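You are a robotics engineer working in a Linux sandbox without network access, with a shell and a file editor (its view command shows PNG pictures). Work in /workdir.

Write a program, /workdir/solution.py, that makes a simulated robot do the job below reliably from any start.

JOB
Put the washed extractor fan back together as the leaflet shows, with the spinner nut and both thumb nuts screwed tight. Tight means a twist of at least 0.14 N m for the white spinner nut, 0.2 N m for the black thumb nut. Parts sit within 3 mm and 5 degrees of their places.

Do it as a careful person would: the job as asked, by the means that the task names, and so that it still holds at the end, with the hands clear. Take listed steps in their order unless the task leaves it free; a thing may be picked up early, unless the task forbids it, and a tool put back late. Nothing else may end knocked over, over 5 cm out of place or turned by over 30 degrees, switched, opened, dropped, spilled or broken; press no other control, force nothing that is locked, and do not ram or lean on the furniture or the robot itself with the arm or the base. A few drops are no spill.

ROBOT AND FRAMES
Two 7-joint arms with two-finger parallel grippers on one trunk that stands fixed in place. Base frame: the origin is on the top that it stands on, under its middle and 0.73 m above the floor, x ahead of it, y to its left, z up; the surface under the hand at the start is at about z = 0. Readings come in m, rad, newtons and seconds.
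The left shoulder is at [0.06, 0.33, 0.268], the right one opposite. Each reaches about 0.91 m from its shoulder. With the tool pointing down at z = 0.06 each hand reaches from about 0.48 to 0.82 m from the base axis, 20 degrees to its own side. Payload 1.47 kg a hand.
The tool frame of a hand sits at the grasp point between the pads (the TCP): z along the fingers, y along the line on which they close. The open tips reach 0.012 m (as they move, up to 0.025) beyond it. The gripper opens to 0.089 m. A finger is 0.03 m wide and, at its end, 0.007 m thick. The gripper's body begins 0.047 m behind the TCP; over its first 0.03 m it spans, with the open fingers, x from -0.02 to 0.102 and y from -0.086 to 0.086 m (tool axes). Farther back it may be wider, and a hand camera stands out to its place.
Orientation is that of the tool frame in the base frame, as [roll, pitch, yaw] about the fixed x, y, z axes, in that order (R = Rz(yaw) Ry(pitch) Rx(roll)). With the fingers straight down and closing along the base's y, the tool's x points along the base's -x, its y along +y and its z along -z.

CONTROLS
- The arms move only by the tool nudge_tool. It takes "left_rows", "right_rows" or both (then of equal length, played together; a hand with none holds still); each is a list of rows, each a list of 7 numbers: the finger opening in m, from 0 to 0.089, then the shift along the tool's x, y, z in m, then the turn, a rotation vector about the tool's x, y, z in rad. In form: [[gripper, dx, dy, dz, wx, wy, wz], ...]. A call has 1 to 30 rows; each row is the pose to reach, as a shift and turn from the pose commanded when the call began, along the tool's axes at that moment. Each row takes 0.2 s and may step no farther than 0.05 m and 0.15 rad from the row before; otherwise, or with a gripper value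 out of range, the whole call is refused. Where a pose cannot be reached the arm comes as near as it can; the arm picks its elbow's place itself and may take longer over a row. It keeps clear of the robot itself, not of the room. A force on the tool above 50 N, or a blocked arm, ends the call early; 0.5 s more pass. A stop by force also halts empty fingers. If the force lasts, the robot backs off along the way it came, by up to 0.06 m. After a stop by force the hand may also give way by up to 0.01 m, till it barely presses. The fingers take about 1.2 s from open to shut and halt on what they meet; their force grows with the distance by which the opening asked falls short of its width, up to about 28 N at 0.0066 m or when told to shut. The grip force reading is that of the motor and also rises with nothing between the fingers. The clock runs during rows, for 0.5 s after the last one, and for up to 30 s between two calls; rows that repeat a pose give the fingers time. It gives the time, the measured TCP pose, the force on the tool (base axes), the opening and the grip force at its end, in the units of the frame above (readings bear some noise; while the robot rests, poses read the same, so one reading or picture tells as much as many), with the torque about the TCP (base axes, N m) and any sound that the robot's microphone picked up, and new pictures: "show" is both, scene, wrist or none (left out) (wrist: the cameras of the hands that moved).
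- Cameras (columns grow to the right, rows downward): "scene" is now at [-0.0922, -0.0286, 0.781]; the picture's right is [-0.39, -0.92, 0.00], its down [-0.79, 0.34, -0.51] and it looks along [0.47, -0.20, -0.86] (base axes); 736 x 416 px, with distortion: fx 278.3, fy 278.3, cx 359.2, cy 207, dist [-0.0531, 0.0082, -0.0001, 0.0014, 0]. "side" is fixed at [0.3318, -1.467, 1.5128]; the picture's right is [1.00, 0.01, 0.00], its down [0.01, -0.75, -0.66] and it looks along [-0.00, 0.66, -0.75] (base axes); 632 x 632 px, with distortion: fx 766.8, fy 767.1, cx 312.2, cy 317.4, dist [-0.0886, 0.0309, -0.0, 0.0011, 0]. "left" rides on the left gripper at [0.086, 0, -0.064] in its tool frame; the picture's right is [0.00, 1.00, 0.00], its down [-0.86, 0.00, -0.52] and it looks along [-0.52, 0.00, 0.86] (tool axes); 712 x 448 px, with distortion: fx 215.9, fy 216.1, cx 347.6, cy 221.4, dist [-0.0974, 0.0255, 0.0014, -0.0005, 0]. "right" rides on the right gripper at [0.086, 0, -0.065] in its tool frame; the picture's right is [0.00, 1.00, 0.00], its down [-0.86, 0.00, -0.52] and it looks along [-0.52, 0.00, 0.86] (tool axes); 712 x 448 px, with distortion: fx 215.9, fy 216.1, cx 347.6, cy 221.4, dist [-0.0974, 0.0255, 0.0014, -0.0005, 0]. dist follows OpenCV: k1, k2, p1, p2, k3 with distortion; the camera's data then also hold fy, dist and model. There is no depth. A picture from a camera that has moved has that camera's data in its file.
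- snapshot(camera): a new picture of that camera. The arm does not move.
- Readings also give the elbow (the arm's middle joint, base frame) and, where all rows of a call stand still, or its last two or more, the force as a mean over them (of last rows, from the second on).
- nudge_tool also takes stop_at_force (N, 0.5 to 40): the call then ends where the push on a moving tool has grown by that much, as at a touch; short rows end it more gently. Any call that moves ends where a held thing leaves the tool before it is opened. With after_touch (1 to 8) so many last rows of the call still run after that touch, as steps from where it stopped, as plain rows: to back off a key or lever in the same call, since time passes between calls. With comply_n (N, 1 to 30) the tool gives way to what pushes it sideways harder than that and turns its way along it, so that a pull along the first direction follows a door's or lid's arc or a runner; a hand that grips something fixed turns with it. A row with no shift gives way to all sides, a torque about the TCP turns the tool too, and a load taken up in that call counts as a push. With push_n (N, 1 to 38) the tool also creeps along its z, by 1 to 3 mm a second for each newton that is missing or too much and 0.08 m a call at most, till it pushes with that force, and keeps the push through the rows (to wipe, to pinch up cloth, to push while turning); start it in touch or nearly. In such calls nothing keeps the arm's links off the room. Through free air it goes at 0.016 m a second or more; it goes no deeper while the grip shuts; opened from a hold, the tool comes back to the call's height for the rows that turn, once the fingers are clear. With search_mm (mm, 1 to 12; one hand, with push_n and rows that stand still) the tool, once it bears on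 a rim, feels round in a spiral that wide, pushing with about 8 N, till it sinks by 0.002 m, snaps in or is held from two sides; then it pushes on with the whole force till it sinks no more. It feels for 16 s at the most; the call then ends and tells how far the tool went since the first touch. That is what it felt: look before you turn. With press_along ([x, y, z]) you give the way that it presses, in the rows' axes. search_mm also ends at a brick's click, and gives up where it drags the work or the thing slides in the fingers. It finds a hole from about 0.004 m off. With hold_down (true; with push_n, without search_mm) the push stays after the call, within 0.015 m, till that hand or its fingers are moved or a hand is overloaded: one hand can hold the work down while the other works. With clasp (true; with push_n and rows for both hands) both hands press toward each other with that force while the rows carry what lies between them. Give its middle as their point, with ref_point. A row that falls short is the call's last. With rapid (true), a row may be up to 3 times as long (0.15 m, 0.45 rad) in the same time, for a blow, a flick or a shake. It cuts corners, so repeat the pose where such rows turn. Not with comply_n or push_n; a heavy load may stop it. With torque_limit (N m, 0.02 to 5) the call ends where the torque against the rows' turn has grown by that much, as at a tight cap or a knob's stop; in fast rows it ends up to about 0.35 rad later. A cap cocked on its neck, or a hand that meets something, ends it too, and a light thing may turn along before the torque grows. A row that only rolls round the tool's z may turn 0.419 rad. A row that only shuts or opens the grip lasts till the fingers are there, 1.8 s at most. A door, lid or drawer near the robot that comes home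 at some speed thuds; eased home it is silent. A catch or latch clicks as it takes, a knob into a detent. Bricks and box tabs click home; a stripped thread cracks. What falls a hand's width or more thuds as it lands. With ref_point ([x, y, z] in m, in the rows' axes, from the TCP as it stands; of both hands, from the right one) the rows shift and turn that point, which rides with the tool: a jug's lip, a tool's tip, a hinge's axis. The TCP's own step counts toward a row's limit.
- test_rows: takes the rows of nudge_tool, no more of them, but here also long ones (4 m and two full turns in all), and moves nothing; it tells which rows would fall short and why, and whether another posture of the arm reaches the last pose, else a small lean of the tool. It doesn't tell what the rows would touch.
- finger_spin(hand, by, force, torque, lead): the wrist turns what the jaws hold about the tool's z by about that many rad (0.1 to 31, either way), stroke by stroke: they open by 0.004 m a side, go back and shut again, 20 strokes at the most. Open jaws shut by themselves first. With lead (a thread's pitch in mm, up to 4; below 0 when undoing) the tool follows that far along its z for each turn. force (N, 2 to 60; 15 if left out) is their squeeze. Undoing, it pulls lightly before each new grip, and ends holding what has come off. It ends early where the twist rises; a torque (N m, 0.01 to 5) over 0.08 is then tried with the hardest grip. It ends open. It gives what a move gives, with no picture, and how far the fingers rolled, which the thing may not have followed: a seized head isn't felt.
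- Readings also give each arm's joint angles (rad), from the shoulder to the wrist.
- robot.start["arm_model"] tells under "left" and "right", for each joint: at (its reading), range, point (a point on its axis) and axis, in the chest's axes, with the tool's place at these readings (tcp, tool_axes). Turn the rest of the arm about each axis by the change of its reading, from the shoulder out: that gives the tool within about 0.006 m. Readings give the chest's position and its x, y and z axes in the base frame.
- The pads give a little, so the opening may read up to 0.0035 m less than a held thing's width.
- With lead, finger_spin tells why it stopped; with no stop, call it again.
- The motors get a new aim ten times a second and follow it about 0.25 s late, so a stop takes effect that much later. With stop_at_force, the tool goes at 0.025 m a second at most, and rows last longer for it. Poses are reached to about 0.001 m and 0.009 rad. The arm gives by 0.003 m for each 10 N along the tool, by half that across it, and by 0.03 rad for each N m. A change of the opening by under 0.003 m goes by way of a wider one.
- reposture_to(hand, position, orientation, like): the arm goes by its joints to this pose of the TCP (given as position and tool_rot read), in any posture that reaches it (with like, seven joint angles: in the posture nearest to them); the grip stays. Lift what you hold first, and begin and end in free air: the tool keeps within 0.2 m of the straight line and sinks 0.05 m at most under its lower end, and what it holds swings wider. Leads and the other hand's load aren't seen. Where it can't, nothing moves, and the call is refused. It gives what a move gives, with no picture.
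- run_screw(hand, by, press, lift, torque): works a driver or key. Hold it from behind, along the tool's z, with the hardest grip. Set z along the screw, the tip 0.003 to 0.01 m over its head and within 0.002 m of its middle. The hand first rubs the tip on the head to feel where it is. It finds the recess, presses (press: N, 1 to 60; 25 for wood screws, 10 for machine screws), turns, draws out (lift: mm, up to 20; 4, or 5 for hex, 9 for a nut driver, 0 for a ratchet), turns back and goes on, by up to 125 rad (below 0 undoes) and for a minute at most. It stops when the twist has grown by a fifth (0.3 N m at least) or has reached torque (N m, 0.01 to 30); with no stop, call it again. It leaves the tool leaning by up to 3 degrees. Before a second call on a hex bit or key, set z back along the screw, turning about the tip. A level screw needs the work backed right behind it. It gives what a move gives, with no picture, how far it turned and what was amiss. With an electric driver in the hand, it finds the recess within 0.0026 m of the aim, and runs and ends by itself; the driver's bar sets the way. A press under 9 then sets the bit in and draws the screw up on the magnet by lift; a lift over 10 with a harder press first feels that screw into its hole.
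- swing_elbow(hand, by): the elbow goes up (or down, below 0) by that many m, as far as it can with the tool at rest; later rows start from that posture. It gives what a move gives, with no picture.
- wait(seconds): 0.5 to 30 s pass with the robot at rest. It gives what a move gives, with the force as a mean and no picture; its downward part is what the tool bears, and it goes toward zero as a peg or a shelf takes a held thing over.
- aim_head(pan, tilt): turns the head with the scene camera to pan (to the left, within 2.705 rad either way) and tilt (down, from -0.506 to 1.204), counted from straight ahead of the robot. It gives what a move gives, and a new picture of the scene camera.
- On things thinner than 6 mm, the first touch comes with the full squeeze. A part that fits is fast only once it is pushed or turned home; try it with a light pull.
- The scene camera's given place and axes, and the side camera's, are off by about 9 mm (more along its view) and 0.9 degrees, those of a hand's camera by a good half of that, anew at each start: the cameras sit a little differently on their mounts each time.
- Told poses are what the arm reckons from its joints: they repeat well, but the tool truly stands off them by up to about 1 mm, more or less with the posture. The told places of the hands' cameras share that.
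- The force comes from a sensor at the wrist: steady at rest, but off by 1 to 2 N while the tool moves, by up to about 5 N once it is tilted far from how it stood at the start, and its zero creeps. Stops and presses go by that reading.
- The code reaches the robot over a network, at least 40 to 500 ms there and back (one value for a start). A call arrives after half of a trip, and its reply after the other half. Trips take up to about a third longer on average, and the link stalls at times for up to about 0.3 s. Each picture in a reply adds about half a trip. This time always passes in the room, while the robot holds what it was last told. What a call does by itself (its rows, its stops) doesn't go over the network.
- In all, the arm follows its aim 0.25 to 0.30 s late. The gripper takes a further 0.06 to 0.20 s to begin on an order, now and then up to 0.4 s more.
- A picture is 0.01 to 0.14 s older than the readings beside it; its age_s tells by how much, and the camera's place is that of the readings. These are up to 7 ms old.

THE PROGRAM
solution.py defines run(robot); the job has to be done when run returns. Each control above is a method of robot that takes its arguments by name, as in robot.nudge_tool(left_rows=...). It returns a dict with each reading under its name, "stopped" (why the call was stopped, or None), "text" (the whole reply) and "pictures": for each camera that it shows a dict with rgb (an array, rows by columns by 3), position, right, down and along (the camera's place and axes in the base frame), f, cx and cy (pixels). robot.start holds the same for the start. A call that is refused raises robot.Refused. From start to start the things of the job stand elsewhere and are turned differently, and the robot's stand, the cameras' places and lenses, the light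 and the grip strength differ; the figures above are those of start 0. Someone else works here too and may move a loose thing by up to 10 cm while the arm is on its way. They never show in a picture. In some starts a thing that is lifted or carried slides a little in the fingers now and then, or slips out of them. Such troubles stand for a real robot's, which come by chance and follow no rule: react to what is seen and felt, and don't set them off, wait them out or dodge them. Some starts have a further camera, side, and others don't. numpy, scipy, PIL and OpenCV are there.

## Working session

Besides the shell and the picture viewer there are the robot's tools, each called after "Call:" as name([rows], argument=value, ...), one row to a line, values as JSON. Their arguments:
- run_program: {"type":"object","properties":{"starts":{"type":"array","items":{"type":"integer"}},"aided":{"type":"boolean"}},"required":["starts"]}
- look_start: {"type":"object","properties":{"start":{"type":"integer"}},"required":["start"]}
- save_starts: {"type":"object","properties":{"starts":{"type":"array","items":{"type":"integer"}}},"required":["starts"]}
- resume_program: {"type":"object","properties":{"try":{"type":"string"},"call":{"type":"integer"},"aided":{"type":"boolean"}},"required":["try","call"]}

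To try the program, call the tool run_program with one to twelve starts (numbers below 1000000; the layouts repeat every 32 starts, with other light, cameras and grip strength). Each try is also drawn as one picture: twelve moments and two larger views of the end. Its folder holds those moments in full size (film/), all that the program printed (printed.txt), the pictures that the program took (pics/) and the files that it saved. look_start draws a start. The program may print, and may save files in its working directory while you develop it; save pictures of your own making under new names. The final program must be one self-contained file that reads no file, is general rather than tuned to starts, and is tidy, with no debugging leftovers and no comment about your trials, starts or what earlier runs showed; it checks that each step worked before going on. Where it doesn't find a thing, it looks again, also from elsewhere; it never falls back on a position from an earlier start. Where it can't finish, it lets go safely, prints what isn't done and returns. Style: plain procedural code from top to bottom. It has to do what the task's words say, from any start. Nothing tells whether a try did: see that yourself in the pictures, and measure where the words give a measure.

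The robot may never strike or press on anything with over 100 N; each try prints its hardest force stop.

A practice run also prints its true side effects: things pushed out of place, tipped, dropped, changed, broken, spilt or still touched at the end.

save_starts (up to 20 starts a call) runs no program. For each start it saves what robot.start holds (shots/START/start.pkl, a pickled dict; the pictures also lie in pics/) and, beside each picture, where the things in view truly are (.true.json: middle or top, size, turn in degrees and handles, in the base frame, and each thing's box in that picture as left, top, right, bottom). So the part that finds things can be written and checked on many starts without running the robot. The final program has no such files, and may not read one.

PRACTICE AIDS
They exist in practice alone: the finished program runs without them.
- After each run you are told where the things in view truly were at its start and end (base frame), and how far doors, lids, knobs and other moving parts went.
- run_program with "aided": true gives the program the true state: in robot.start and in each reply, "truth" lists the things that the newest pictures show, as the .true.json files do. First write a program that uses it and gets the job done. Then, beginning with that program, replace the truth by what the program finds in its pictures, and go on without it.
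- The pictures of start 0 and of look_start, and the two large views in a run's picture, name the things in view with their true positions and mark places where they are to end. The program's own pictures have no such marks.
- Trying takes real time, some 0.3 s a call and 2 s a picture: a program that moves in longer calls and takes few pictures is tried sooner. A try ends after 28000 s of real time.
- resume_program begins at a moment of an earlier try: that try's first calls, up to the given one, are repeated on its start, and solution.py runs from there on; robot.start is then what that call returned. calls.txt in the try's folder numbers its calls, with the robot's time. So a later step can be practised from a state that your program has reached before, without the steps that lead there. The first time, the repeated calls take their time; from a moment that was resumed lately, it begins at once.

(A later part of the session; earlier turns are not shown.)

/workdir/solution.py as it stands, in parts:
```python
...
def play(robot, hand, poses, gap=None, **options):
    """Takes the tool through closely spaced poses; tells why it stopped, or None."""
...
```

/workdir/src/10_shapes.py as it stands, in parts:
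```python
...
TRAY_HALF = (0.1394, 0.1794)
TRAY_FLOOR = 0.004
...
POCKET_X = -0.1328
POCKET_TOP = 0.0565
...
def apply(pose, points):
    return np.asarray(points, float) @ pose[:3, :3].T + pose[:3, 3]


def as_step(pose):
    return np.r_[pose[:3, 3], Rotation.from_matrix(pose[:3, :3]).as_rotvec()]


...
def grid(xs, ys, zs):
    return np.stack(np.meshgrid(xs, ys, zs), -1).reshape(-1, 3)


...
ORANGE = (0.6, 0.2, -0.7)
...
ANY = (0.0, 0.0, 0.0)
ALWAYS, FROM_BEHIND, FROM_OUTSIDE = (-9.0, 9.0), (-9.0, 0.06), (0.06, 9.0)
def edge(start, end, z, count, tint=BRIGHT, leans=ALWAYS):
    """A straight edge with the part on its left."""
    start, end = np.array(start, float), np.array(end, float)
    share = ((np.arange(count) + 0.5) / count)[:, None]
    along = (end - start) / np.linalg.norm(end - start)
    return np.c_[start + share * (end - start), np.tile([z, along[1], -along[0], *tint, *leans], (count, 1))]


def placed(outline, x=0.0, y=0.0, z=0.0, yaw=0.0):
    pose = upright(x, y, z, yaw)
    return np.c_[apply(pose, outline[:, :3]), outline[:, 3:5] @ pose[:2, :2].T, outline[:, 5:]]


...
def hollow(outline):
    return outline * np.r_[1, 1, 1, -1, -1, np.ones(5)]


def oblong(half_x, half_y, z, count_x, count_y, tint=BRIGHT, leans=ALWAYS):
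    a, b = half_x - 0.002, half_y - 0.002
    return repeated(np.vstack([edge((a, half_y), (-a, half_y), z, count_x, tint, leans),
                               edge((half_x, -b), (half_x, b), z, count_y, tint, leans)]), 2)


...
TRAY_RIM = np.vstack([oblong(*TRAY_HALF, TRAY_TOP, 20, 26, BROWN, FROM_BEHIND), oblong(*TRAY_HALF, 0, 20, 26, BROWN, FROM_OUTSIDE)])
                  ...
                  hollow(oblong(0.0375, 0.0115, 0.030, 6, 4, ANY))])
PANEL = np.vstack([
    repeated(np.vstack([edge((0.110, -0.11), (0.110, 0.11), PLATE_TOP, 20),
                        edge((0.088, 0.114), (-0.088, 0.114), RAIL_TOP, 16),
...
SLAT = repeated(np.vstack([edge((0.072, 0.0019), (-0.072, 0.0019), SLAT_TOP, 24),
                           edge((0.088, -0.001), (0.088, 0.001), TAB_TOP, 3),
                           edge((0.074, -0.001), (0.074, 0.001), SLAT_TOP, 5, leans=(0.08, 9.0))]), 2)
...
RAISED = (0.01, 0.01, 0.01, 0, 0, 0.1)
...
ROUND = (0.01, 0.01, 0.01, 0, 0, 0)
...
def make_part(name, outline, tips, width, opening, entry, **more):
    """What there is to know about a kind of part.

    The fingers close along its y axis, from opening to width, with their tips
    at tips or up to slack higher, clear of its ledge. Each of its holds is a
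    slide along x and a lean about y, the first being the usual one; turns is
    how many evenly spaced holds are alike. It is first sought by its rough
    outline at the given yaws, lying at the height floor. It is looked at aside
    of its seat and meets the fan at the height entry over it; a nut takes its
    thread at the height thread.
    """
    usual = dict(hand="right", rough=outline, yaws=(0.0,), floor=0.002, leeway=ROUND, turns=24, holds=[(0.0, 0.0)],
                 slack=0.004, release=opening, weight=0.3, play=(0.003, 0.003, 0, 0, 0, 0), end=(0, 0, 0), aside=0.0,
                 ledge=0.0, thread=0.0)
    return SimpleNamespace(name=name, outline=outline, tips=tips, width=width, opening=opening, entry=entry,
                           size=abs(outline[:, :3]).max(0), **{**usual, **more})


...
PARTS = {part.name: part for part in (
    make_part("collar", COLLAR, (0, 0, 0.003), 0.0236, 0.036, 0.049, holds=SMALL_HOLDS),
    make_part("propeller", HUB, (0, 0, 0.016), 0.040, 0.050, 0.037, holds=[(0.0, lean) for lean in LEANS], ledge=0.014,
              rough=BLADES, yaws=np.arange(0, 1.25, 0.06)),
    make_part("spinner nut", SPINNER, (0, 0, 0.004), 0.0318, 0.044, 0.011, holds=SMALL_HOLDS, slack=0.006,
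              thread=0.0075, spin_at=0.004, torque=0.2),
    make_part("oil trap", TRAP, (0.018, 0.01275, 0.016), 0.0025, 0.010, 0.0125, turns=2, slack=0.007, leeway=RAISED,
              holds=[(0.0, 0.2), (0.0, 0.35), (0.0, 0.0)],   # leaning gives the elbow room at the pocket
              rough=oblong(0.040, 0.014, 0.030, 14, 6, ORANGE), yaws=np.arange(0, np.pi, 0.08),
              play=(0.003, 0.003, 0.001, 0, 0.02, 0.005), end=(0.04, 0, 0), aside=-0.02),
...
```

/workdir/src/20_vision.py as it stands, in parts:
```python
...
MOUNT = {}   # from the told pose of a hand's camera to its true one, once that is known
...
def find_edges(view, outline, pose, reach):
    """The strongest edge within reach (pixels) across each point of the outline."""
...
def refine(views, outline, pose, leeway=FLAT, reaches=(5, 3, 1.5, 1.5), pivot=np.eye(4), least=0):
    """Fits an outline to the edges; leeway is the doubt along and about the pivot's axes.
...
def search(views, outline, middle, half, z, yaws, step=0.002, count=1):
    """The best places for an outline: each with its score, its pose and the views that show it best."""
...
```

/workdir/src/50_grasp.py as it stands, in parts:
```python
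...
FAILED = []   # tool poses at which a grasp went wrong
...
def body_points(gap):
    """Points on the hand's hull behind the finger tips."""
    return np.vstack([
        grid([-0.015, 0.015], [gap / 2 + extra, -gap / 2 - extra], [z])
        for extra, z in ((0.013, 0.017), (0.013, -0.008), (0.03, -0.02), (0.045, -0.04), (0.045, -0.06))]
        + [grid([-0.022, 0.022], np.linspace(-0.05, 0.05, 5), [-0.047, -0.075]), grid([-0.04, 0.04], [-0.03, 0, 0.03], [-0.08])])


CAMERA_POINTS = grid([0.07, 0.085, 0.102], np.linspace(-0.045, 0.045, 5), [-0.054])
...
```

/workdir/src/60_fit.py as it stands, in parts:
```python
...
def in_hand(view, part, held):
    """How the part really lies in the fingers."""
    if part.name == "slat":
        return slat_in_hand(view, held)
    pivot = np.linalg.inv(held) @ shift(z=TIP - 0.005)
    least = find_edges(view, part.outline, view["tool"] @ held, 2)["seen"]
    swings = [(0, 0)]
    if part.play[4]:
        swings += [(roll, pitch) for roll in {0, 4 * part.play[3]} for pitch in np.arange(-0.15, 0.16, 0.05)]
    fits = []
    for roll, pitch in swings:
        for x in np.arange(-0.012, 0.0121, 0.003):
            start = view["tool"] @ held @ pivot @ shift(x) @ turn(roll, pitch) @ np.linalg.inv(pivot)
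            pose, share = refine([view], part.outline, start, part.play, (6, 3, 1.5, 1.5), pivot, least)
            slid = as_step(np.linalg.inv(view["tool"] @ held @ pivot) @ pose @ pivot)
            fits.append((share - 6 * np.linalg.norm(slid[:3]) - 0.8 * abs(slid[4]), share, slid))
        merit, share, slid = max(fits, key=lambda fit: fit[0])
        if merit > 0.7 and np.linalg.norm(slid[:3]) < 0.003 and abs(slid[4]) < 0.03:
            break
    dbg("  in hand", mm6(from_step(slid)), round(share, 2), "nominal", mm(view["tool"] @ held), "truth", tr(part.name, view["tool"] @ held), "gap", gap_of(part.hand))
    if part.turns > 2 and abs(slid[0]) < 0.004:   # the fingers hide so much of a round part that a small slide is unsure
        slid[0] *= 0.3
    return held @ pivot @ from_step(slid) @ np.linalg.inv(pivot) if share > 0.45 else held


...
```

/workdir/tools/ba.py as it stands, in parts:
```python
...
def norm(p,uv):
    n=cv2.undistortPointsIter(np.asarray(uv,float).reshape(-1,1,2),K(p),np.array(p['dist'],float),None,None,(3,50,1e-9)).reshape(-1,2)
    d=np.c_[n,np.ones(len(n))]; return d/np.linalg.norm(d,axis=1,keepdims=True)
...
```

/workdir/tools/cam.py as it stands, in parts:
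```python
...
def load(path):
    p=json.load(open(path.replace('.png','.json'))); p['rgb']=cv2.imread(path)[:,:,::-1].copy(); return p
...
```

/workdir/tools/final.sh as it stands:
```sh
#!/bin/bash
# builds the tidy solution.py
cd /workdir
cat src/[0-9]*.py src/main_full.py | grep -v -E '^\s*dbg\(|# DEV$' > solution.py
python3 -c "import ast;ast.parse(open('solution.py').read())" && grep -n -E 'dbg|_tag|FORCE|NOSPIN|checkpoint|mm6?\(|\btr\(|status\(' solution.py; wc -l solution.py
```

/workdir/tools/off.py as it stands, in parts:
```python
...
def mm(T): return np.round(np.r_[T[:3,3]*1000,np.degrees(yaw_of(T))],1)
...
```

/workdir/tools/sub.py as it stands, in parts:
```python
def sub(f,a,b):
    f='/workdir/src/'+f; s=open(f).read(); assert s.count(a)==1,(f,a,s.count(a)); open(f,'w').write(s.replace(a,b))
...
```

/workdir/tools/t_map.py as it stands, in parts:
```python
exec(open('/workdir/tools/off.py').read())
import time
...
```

View /workdir/v/a.png

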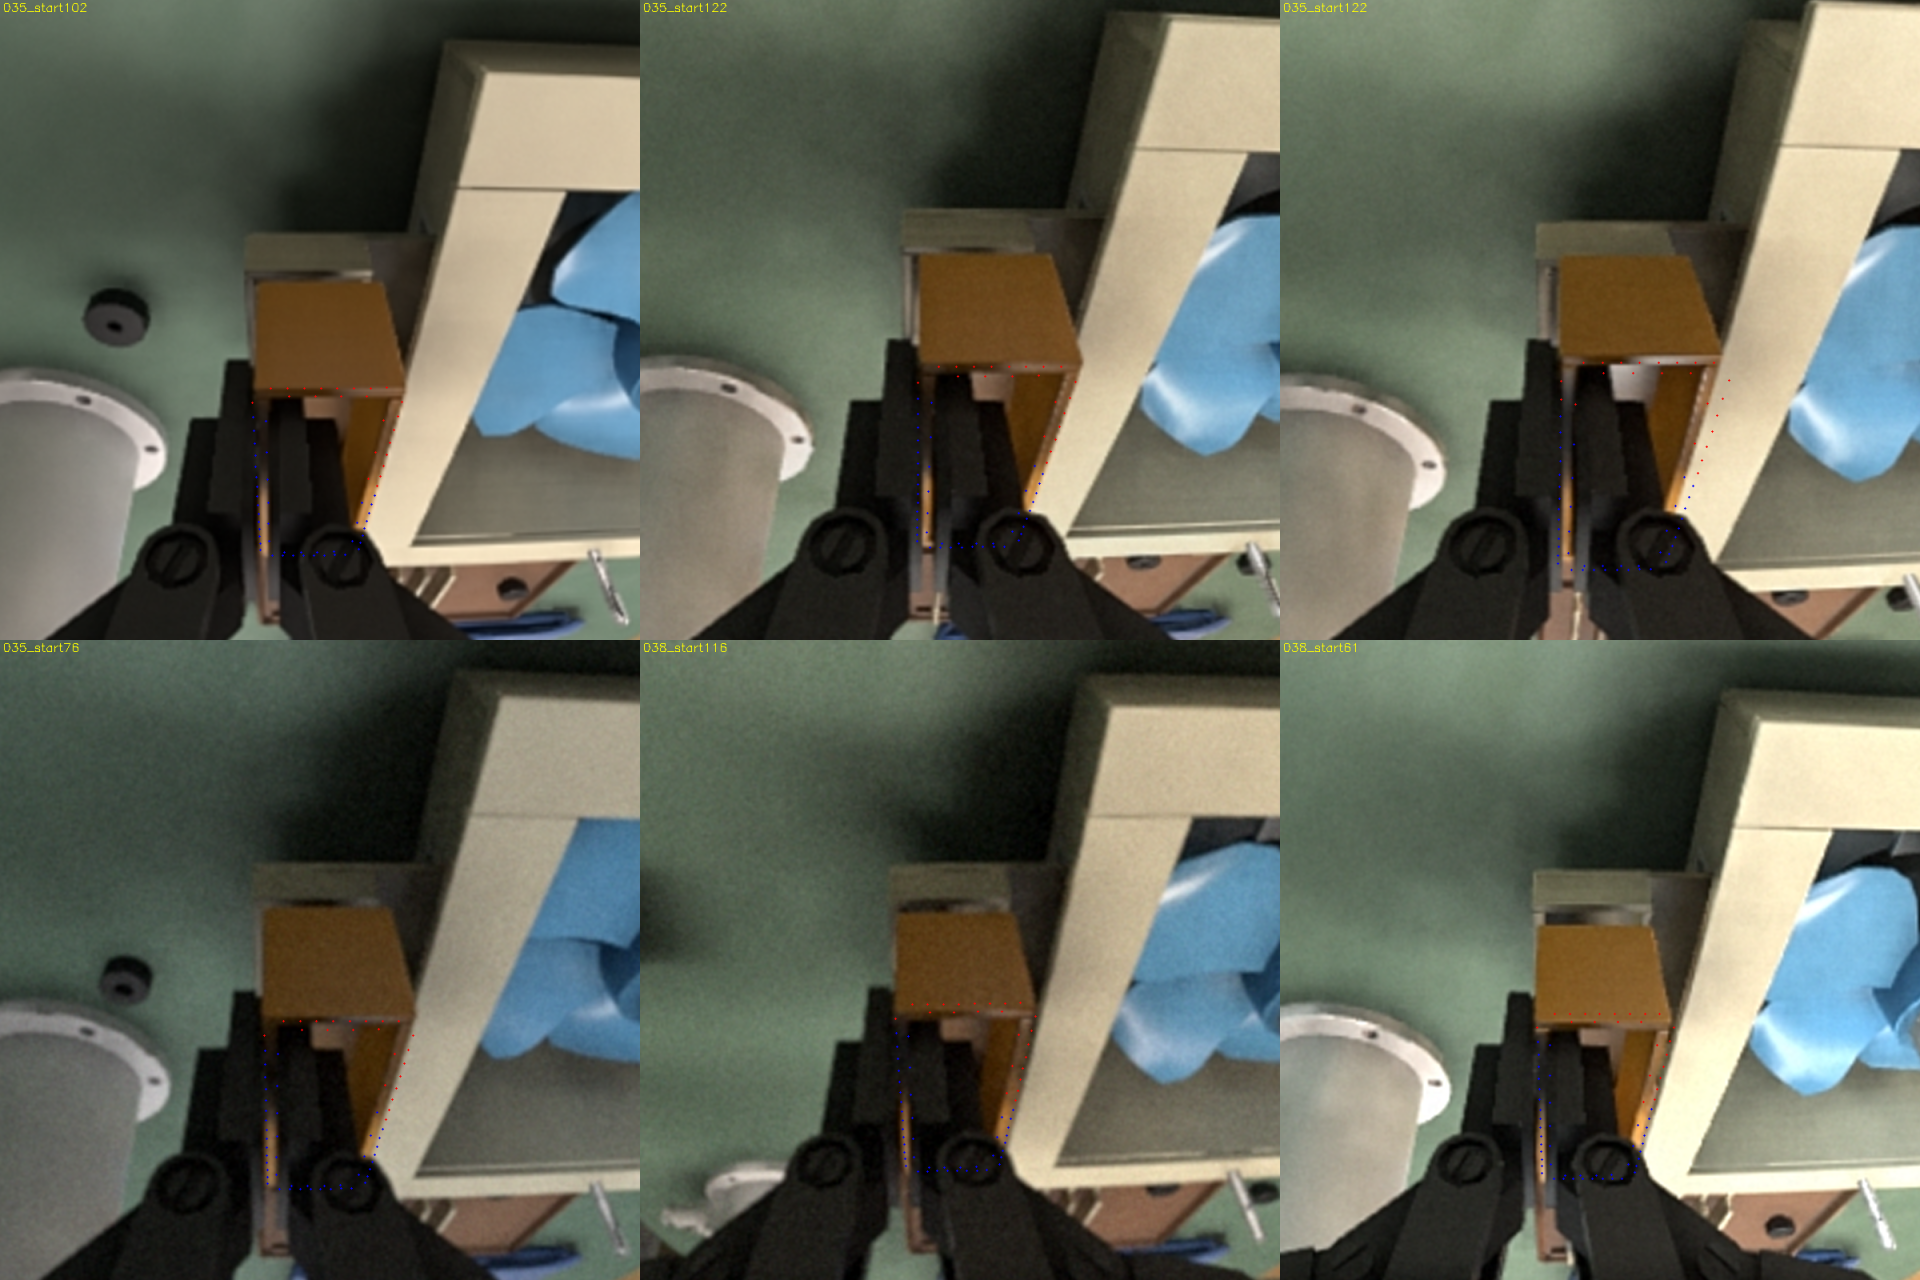

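```bash
cd /workdir; cat > /tmp/t_trap6.py <<'E'
exec(open('/workdir/tools/off.py').read())
import re,copy
def tr(*a): return ''
def gap_of(h): return 0
def dbg(*a): global last; last=a
D=pickle.load(open('/tmp/trapD.pkl','rb'))
part=copy.copy(PARTS['oil trap'])
END=np.vstack([edge((0.040,-0.012),(0.040,0.012),0.0,10,ORANGE), hollow(edge((0.0375,-0.01),(0.0375,0.004),0.030,4,ANY)),
   edge((0.0,-0.014),(0.038,-0.014),0.030,6,ORANGE)]
   +[[0.040,side*0.014,z,0,side,*ORANGE,*ALWAYS] for side in (-1,1) for z in np.linspace(0.003,0.024,6)])
part.outline=END
for run,v,P,t in D[int(sys.argv[1])::2]:
    MOUNT['right']=v['mount']
    h=in_hand(v,part,np.linalg.inv(v['tool'])@P); print(run,' '.join(str(last[1]).split()),last[2],mm(v['tool']@h),t,flush=True)
E
(python3 /tmp/t_trap6.py 0 > /tmp/o0 & python3 /tmp/t_trap6.py 1 > /tmp/o1; wait); sort /tmp/o0 /tmp/o1
```

```text
033_start104 [-0.4 0.1 0.4 0. 0.3 -0.4] 0.94 [247.5  48.7  71.2  90.6] [([247, 50], [66, 103], 181.0, 5)]
033_start104 [-2.7 0.2 -0.2 0. -0.1 0.4] 1.0 [247.5  46.   75.8  89.6] [([246, 48], [75, 106], 180.0, 0)]
033_start35 [-0.5 -1.4 0.1 0. -0.6 0.4] 0.97 [ 192.8 -200.2   73.4   89.4] [([195, -199], [73, 103], 180.0, 0)]
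033_start64 [-1.8 -0.5 0.6 0. 2.6 -0. ] 1.0 [ 189.2 -203.5   72.6   90.2] [([189, -203], [70, 104], 0.0, 3)]
033_start69 [ 2.4 0.8 10.8 0. -0.1 0.2] 1.0 [ 197.  -197.6   64.8   89.8] [([196, -198], [65, 95], 180.0, 0)]
033_start71 [-1.7 0.7 0.1 0. -0. 0.3] 0.97 [ 247.6 -202.    74.3   89.5] [([247, -202], [74, 104], 0.0, 0)]
033_start76 [ 1.6 -0.3 1.5 0. 3.8 0.4] 0.97 [ 195.2 -195.5   71.9   89.7] [([195, -198], [69, 105], 0.0, 4)]
033_start78 [-19.1 0.2 -0.2 0. 0.4 0.1] 0.94 [ 195.8 -220.7   74.4   89.8] [([196, -219], [74, 105], 180.0, 1)]
033_start78 [-2. -0.2 0. 0. -0.6 0.2] 0.97 [ 195.4 -204.5   75.1   89.8] [([195, -203], [75, 105], 180.0, 0)]
033_start78 [-2.8 -0.4 -0.1 0. -0.4 0.1] 0.97 [ 195.9 -203.7   75.    89.7] [([196, -202], [75, 105], 180.0, 0)]
033_start82 [-1.9 -0.1 -0.8 -0. -0.5 0.3] 0.9 [ 195.9 -203.1   75.3   89.8] [([196, -202], [74, 105], 0.0, 0)]
033_start83 [ 0.4 -0.3 -0.3 -0. -0.3 -0. ] 0.97 [196.5 100.4  75.1  90.1] [([196, 100], [74, 105], 0.0, 0)]
033_start84 [-3.4 -0.1 1. -0. -0.4 0.1] 0.9 [195.8  -4.8  73.   89.9] [([196, -3], [70, 104], 180.0, 3)]
033_start87 [ 1.4 -0. 1.6 0. 2.6 0.4] 1.0 [246.3  53.6  72.7  89.5] [([246, 53], [71, 105], 180.0, 3)]
033_start95 [-2.5 0.4 0. 0. -0.3 -0. ] 0.97 [197.1  -3.4  76.   90.2] [([197, -2], [76, 106], 0.0, 0)]
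035_start101 [-1.4 0.7 -0.1 0. -0.9 0.2] 0.81 [ 197.4 -182.4   81.8   89.9] [([197, -181], [81, 111], 180.0, 0)]
035_start102 [-0.5 0.3 -0.2 0. -1.1 0.3] 0.81 [ 196.9 -180.3   81.8   89.5] [([197, -179], [81, 111], 0.0, 0)]
035_start113 [ 0.9 -0.2 -0.1 -0. -2.1 0.3] 0.81 [ 195.5 -179.4   81.9   89.9] [([196, -179], [81, 112], 0.0, 0)]
035_start115 [-2.8 -0.2 1.5 -0.1 -0.8 1. ] 0.84 [196.2 117.2  81.5  88.6] [([196, 120], [81, 112], 0.0, 0)]
035_start116 [-2.5 -0.9 -0.2 -0. -0.5 0.2] 0.81 [195.   17.5  81.5  89.6] [([196, 19], [81, 111], 180.0, 0)]
035_start122 [ 1.1 0.2 -0.7 -0. -0.7 0.2] 0.72 [ 197.  -178.8   82.5   89.7] [([197, -179], [82, 112], 180.0, 0)]
035_start122 [-2.1 -0.3 3.3 -0. -2. -0. ] 0.84 [ 196.8 -184.7   76.5   90.2] [([197, -185], [74, 105], 180.0, 1)]
035_start61 [-2.1 -0.7 -0.3 0. -0.9 0.6] 0.97 [ 194.5 -183.4   82.1   89.1] [([195, -181], [81, 111], 180.0, 0)]
035_start71 [-2. 1.4 0.5 -0. 0.1 0.2] 0.84 [ 248.3 -181.5   80.3   89.6] [([247, -181], [81, 111], 0.0, 0)]
035_start72 [-1.8 0. 0.2 0. -0.9 0.6] 0.75 [248.2  69.3  82.   89. ] [([248, 71], [81, 111], 180.0, 0)]
035_start76 [ 1.3 -0. 0.3 -0. -0.1 -0. ] 0.72 [ 196.  -177.6   81.1   90.1] [([196, -178], [82, 112], 0.0, 0)]
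035_start78 [-1.9 -0.5 0.1 -0. -0.6 -0.1] 0.78 [ 196.2 -183.3   82.1   90.3] [([196, -182], [81, 112], 180.0, 0)]
035_start82 [-0.8 0.5 0.9 -0. -0.4 0.2] 0.72 [ 196.4 -182.9   80.1   89.6] [([196, -181], [77, 111], 0.0, 2)]
038_start113 [ 1.3 -0.2 -0.1 0. -0.6 0.2] 0.81 [ 195.8 -178.3   81.    89.7] [([196, -178], [81, 111], 0.0, 0)]
038_start115 [-2.6 0.3 0.9 -0. -1.2 1.5] 0.81 [196.4 116.2  81.5  88.6] [([197, 118], [81, 111], 0.0, 0)]
038_start116 [-2. -0.5 -0.1 0. -1.4 1.1] 0.88 [194.9  16.4  81.6  88.5] [([196, 19], [80, 111], 180.0, 0)]
038_start129 [-2.6 0.9 1.3 0. -0.3 0.2] 0.84 [248.1  66.1  80.   89.9] [([247, 69], [80, 111], 180.0, 0)]
038_start134 [ 2.3 0.1 0.7 -0.1 0. 1.4] 0.72 [ 196.2 -176.7   81.    88.6] [([196, -177], [77, 112], 0.0, 4)]
038_start135 [-1.6 1.4 -0.4 -0. -0.5 0.3] 0.84 [ 248.6 -182.4   82.2   89.3] [([247, -181], [82, 112], 0.0, 0)]
038_start151 [-2.2 -1.1 0.3 0. -1.6 0.7] 0.81 [246.7  66.9  80.6  89. ] [([247, 69], [80, 110], 180.0, 0)]
038_start154 [-2.3 -0.6 0.2 0. -1.1 0.7] 0.81 [ 195.5 -183.3   82.3   89.3] [([196, -182], [81, 112], 180.0, 0)]
038_start159 [ 1.3 0. -0.8 0. -0.6 0.6] 0.88 [195.9  22.4  80.8  89.3] [([196, 22], [80, 110], 0.0, 0)]
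038_start61 [-2.3 -0.6 -0.1 -0. -0.8 -0. ] 1.0 [ 194.9 -185.    82.1   89.8] [([195, -183], [82, 112], 180.0, 0)]
038_start78 [-2. -0.5 0.2 0. -0.8 0.2] 0.81 [ 195.4 -182.6   81.9   89.6] [([196, -181], [81, 111], 180.0, 0)]
```

```bash
cd /workdir; cat tools/sub.py; cat > /tmp/e6.py <<'E'
exec(open('/workdir/tools/sub.py').read())
sub('10_shapes.py','''PANEL = np.vstack([
''','''TRAP_END = np.vstack([edge((0.0393, -0.012), (0.0393, 0.012), 0.0, 10, ORANGE),
                      hollow(edge((0.0368, -0.010), (0.0368, 0.004), 0.030, 4, ANY)),
                      edge((0.0, -0.014), (0.038, -0.014), 0.030, 6, ORANGE)]
                     + [[0.0393, 0.014 * side, z, 0, side, *ORANGE, *ALWAYS]
                        for side in (-1, 1) for z in np.linspace(0.003, 0.024, 6)])
PANEL = np.vstack([
''')
sub('10_shapes.py','''    usual = dict(hand="right", rough=outline, yaws''','''    usual = dict(hand="right", rough=outline, gripped=outline, yaws''')
sub('10_shapes.py','''              rough=oblong(0.040, 0.014, 0.030, 14, 6, ORANGE), yaws''','''              rough=oblong(0.040, 0.014, 0.030, 14, 6, ORANGE), gripped=TRAP_END, yaws''')
sub('60_fit.py','''    least = find_edges(view, part.outline, view["tool"] @ held, 2)["seen"]''','''    least = find_edges(view, part.gripped, view["tool"] @ held, 2)["seen"]''')
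sub('60_fit.py','''refine([view], part.outline, start, part.play''','''refine([view], part.gripped, start, part.play''')
E
python3 /tmp/e6.py; sed -i 's/^part.outline=END//' /tmp/t_trap6.py; (python3 /tmp/t_trap6.py 0 > /tmp/o0 & python3 /tmp/t_trap6.py 1 > /tmp/o1; wait); sort /tmp/o0 /tmp/o1 | cut -c1-140 | tail -24; awk 'length>120{print FILENAME": "FNR": "length}' src/[0-9]*.py src/main_full.py | wc -l
```

```text
def sub(f,a,b):
    f='/workdir/src/'+f; s=open(f).read(); assert s.count(a)==1,(f,a,s.count(a)); open(f,'w').write(s.replace(a,b))
def setfn(f,name,new):
    import re
    f='/workdir/src/'+f; s=open(f).read(); i=s.index('def '+name+'('); m=re.search(r'\n\n\n(?=\S)',s[i:]); j=i+m.start() if m else len(s.rstrip('\n'))
    open(f,'w').write(s[:i]+new.strip('\n')+s[j:])
035_start101 [-0.6 0.7 -0.4 0. -1. 0.2] 0.84 [ 197.4 -181.6   82.    89.8] [([197, -181], [81, 111], 180.0, 0)]
035_start102 [ 0.2 0.3 -0.3 -0. -1.1 0.3] 0.84 [ 196.8 -179.6   81.8   89.5] [([197, -179], [81, 111], 0.0, 0)]
035_start113 [ 1.7 -0.2 -0.5 -0. -0.6 0.1] 0.78 [ 195.6 -177.8   81.8   90.1] [([196, -179], [81, 112], 0.0, 0)]
035_start115 [-2. -0.2 1.3 -0. -0.7 1. ] 0.81 [196.2 118.   81.6  88.6] [([196, 120], [81, 112], 0.0, 0)]
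035_start116 [-1.9 -0.9 -0.1 -0. -0.4 0.4] 0.81 [194.9  18.1  81.2  89.4] [([196, 19], [81, 111], 180.0, 0)]
035_start122 [ 1.9 0.2 -1. -0. -0.8 0.2] 0.75 [ 197.  -178.1   82.7   89.7] [([197, -179], [82, 112], 180.0, 0)]
035_start122 [-1.4 -0.3 3.2 -0. -2. -0. ] 0.81 [ 196.8 -184.    76.6   90.2] [([197, -185], [74, 105], 180.0, 1)]
035_start61 [-1.5 -0.7 -0.3 0. -0.9 0.6] 0.94 [ 194.6 -182.7   82.    89.1] [([195, -181], [81, 111], 180.0, 0)]
035_start71 [-1.1 1.4 0.1 -0. -0. 0.2] 0.81 [ 248.3 -180.6   80.7   89.6] [([247, -181], [81, 111], 0.0, 0)]
035_start72 [-1.1 -0. 0.2 0. -0.9 0.8] 0.75 [248.1  69.9  81.9  88.9] [([248, 71], [81, 111], 180.0, 0)]
035_start76 [ 1.9 -0. 0.3 -0. -0.1 -0. ] 0.75 [ 196.  -177.    81.    90.1] [([196, -178], [82, 112], 0.0, 0)]
035_start78 [-1.3 -0.5 0.1 0. -0.4 -0.1] 0.78 [ 196.2 -182.6   81.9   90.3] [([196, -182], [81, 112], 180.0, 0)]
035_start82 [-0.1 0.4 0.6 0. 1.5 0.1] 0.74 [ 196.3 -181.4   79.7   89.7] [([196, -181], [77, 111], 0.0, 2)]
038_start113 [ 2.1 -0.2 -0.4 -0. -0.8 0.1] 0.84 [ 195.8 -177.5   81.2   89.8] [([196, -178], [81, 111], 0.0, 0)]
038_start115 [-2. 0.4 0.8 0. -1.1 1. ] 0.81 [196.7 116.9  81.5  89.1] [([197, 118], [81, 111], 0.0, 0)]
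038_start116 [-1.5 -0.3 -0.1 -0. -1.4 0.7] 0.88 [195.1  17.   81.4  88.8] [([196, 19], [80, 111], 180.0, 0)]
038_start129 [-1.9 0.9 1.1 0. -0.3 0.3] 0.78 [248.   66.8  79.9  89.8] [([247, 69], [80, 111], 180.0, 0)]
038_start134 [ 1.8 0.5 2.3 -0. 0. 0.3] 0.72 [ 196.8 -177.2   79.5   89.6] [([196, -177], [77, 112], 0.0, 4)]
038_start135 [-0.9 1.4 -0.5 -0. -0.5 0.3] 0.84 [ 248.6 -181.6   82.2   89.3] [([247, -181], [82, 112], 0.0, 0)]
038_start151 [-1.6 -1. 0.2 0. -1.6 0.2] 0.81 [247.   67.5  80.6  89.5] [([247, 69], [80, 110], 180.0, 0)]
038_start154 [-1.6 -0.6 0.2 0. -1. 0.6] 0.81 [ 195.5 -182.6   82.2   89.4] [([196, -182], [81, 112], 180.0, 0)]
038_start159 [ 2. 0.1 -0.9 0. -0.7 0.6] 0.84 [196.   23.1  80.8  89.3] [([196, 22], [80, 110], 0.0, 0)]
038_start61 [-1.6 -0.6 -0.2 -0. -0.8 0. ] 1.0 [ 194.8 -184.2   82.1   89.8] [([195, -183], [82, 112], 180.0, 0)]
038_start78 [-1.4 -0.5 0.2 0. -0.7 0.2] 0.81 [ 195.4 -182.    81.7   89.6] [([196, -181], [81, 111], 180.0, 0)]
19
```

```bash
cd /workdir; tools/final.sh; awk 'length>120{print FNR": "$0}' solution.py; python3 -m pyflakes solution.py 2>&1 | head
```

```text
1415 solution.py
170:     return np.vstack([edge(a, b, z, 16 if abs(a - b).max() > 0.1 else 2, leans=leans) for a, b in zip(corners, corners[1:])])
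179: POCKET = placed(np.vstack([oblong(0.018, 0.0442, POCKET_TOP, 4, 12), hollow(oblong(0.0153, 0.0414, POCKET_TOP, 4, 12))]),
181: TRAY_RIM = np.vstack([oblong(*TRAY_HALF, TRAY_TOP, 20, 26, BROWN, FROM_BEHIND), oblong(*TRAY_HALF, 0, 20, 26, BROWN, FROM_OUTSIDE)])
210:                         edge((-0.04, 0.002), (-0.06, 0.002), SLAT_TOP, 4), edge((-0.06, -0.002), (-0.04, -0.002), SLAT_TOP, 4)])
232:     usual = dict(hand="right", rough=outline, gripped=outline, yaws=(0.0,), floor=0.002, leeway=ROUND, turns=24, holds=[(0.0, 0.0)],
257:               leeway=RAISED, rough=SLAT[::2], yaws=np.arange(0, np.pi, np.pi / 120), floor=TRAY_FLOOR, end=(0.084, 0, 0)),
265:                         holds=[(slide, lean) for slide in (-0.06, -0.045, 0.045, 0.06) for lean in (0.0, -0.2, -0.4, 0.2)],
448:         order = [k for k in np.argsort(-scores[:, i, j])[:2] if scores[k, i, j] >= min(0.7 * ranked[-1, i, j], ranked[-1, i, j])]
691:         _, pose, views = search(views, TRAY_RIM[::2], (0.3, -0.35), (0.2, 0.35), 0.0, np.arange(-0.6, 0.6, 0.05), 0.005)[0]
837:         + [grid([-0.022, 0.022], np.linspace(-0.05, 0.05, 5), [-0.047, -0.075]), grid([-0.04, 0.04], [-0.03, 0, 0.03], [-0.08])])
914:     hull = np.vstack([apply(pose, points) for pose in (tool, hover) for points in (body_points(part.opening), CAMERA_POINTS)])
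921:     failed = sum(np.exp(-np.linalg.norm(as_step(np.linalg.inv(other) @ tool) * [50, 50, 50, 3, 3, 3])) for other in FAILED)
1165:     if part.turns > 2 and abs(slid[0]) < 0.004:   # the fingers hide so much of a round part that a small slide is unsure
python3.13: No module named pyflakes
```

```bash
cd /workdir; cat > /tmp/e7.py <<'E'
exec(open('/workdir/tools/sub.py').read())
sub('10_shapes.py','''    return np.vstack([edge(a, b, z, 16 if abs(a - b).max() > 0.1 else 2, leans=leans) for a, b in zip(corners, corners[1:])])''',
'''    return np.vstack([edge(a, b, z, 16 if abs(a - b).max() > 0.1 else 2, leans=leans)
                      for a, b in zip(corners, corners[1:])])''')
sub('10_shapes.py','''POCKET = placed(np.vstack([oblong(0.018, 0.0442, POCKET_TOP, 4, 12), hollow(oblong(0.0153, 0.0414, POCKET_TOP, 4, 12))]),
                x=POCKET_X)''','''POCKET = placed(np.vstack([oblong(0.018, 0.0442, POCKET_TOP, 4, 12),
                           hollow(oblong(0.0153, 0.0414, POCKET_TOP, 4, 12))]), x=POCKET_X)''')
sub('10_shapes.py','''BROWN, FROM_BEHIND), oblong(*TRAY_HALF, 0, 20''','''BROWN, FROM_BEHIND),
                      oblong(*TRAY_HALF, 0, 20''')
sub('10_shapes.py','''SLAT_TOP, 4), edge((-0.06, -0.002)''','''SLAT_TOP, 4),
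                        edge((-0.06, -0.002)''')
sub('10_shapes.py','''    usual = dict(hand="right", rough=outline, gripped=outline, yaws=(0.0,), floor=0.002, leeway=ROUND, turns=24, holds=[(0.0, 0.0)],
                 slack=0.004, release=opening, weight=0.3, play=(0.003, 0.003, 0, 0, 0, 0), end=(0, 0, 0), aside=0.0,
                 ledge=0.0, thread=0.0)''','''    usual = dict(hand="right", rough=outline, yaws=(0.0,), floor=0.002, leeway=ROUND,
                 turns=24, holds=[(0.0, 0.0)], slack=0.004, ledge=0.0, release=opening, weight=0.3,
                 gripped=outline, play=(0.003, 0.003, 0, 0, 0, 0), aside=0.0, end=(0, 0, 0), thread=0.0)''')
sub('10_shapes.py','''    The fingers close along its y axis, from opening to width, with their tips
    at tips or up to slack higher, clear of its ledge. Each of its holds is a
    slide along x and a lean about y, the first being the usual one; turns is
    how many evenly spaced holds are alike. It is first sought by its rough
    outline at the given yaws, lying at the height floor. It is looked at aside
    of its seat and meets the fan at the height entry over it; a nut takes its
    thread at the height thread.
''','''    It is first sought by its rough outline at the given yaws, lying at the
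    height floor. The fingers close along its y axis, from opening to width,
    with their tips at tips or up to slack higher, clear of its ledge. Each of
    its holds is a slide along x and a lean about y, the first being the usual
    one; turns is how many evenly spaced holds are alike. In the fingers it
    shows the outline gripped and may have moved by play. It is looked at aside
    of its seat and meets the fan with its end at the height entry over that; a
    nut takes its thread at the height thread.
''')
sub('10_shapes.py','''              leeway=RAISED, rough=SLAT[::2], yaws=np.arange(0, np.pi, np.pi / 120), floor=TRAY_FLOOR, end=(0.084, 0, 0)),''','''              leeway=RAISED, end=(0.084, 0, 0),
              rough=SLAT[::2], yaws=np.arange(0, np.pi, np.pi / 120), floor=TRAY_FLOOR),''')
sub('10_shapes.py','''(-0.06, -0.045, 0.045, 0.06) for lean''','''(-0.06, -0.045, 0.045, 0.06)
                               for lean''')
sub('20_vision.py','''        order = [k for k in np.argsort(-scores[:, i, j])[:2] if scores[k, i, j] >= min(0.7 * ranked[-1, i, j], ranked[-1, i, j])]
''','''        top = ranked[-1, i, j]
        order = [k for k in np.argsort(-scores[:, i, j])[:2] if scores[k, i, j] >= min(0.7 * top, top)]
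''')
sub('40_find.py','''        _, pose, views = search(views, TRAY_RIM[::2], (0.3, -0.35), (0.2, 0.35), 0.0, np.arange(-0.6, 0.6, 0.05), 0.005)[0]
''','''        yaws = np.arange(-0.6, 0.6, 0.05)
        _, pose, views = search(views, TRAY_RIM[::2], (0.3, -0.35), (0.2, 0.35), 0.0, yaws, 0.005)[0]
''')
sub('50_grasp.py','''[-0.047, -0.075]), grid(''','''[-0.047, -0.075]),
           grid(''')
sub('50_grasp.py','''    hull = np.vstack([apply(pose, points) for pose in (tool, hover) for points in (body_points(part.opening), CAMERA_POINTS)])
''','''    hull = np.vstack([apply(pose, np.vstack([body_points(part.opening), CAMERA_POINTS])) for pose in (tool, hover)])
''')
sub('50_grasp.py','''    failed = sum(np.exp(-np.linalg.norm(as_step(np.linalg.inv(other) @ tool) * [50, 50, 50, 3, 3, 3])) for other in FAILED)
''','''    failed = sum(np.exp(-np.linalg.norm(as_step(np.linalg.inv(other) @ tool) * [50, 50, 50, 3, 3, 3]))
                 for other in FAILED)
''')
sub('60_fit.py','''   # the fingers hide so much of a round part that a small slide is unsure''','''   # the fingers hide too much of a round part to trust a small slide''')
E
python3 /tmp/e7.py; tools/final.sh; awk 'length>120{print FNR": "$0}' solution.py; tools/full.sh; cp -r src src_039; python3 -c "
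import ast
t=ast.parse(open('solution.py').read())
import builtins
defs={n.name for n in ast.walk(t) if isinstance(n,(ast.FunctionDef,ast.ClassDef))}|{n.id for n in ast.walk(t) if isinstance(n,ast.Name) and isinstance(n.ctx,ast.Store)}|{a.arg for n in ast.walk(t) if isinstance(n,ast.arguments) for a in n.args+n.kwonlyargs+[x for x in (n.vararg,n.kwarg) if x]}|{(a.asname or a.name) for n in ast.walk(t) if isinstance(n,(ast.Import,ast.ImportFrom)) for a in n.names}|{n.name for n in ast.walk(t) if isinstance(n,ast.ExceptHandler)}
print({n.id for n in ast.walk(t) if isinstance(n,ast.Name)}-defs-set(dir(builtins)))
"
```

```text
1425 solution.py
set()
```

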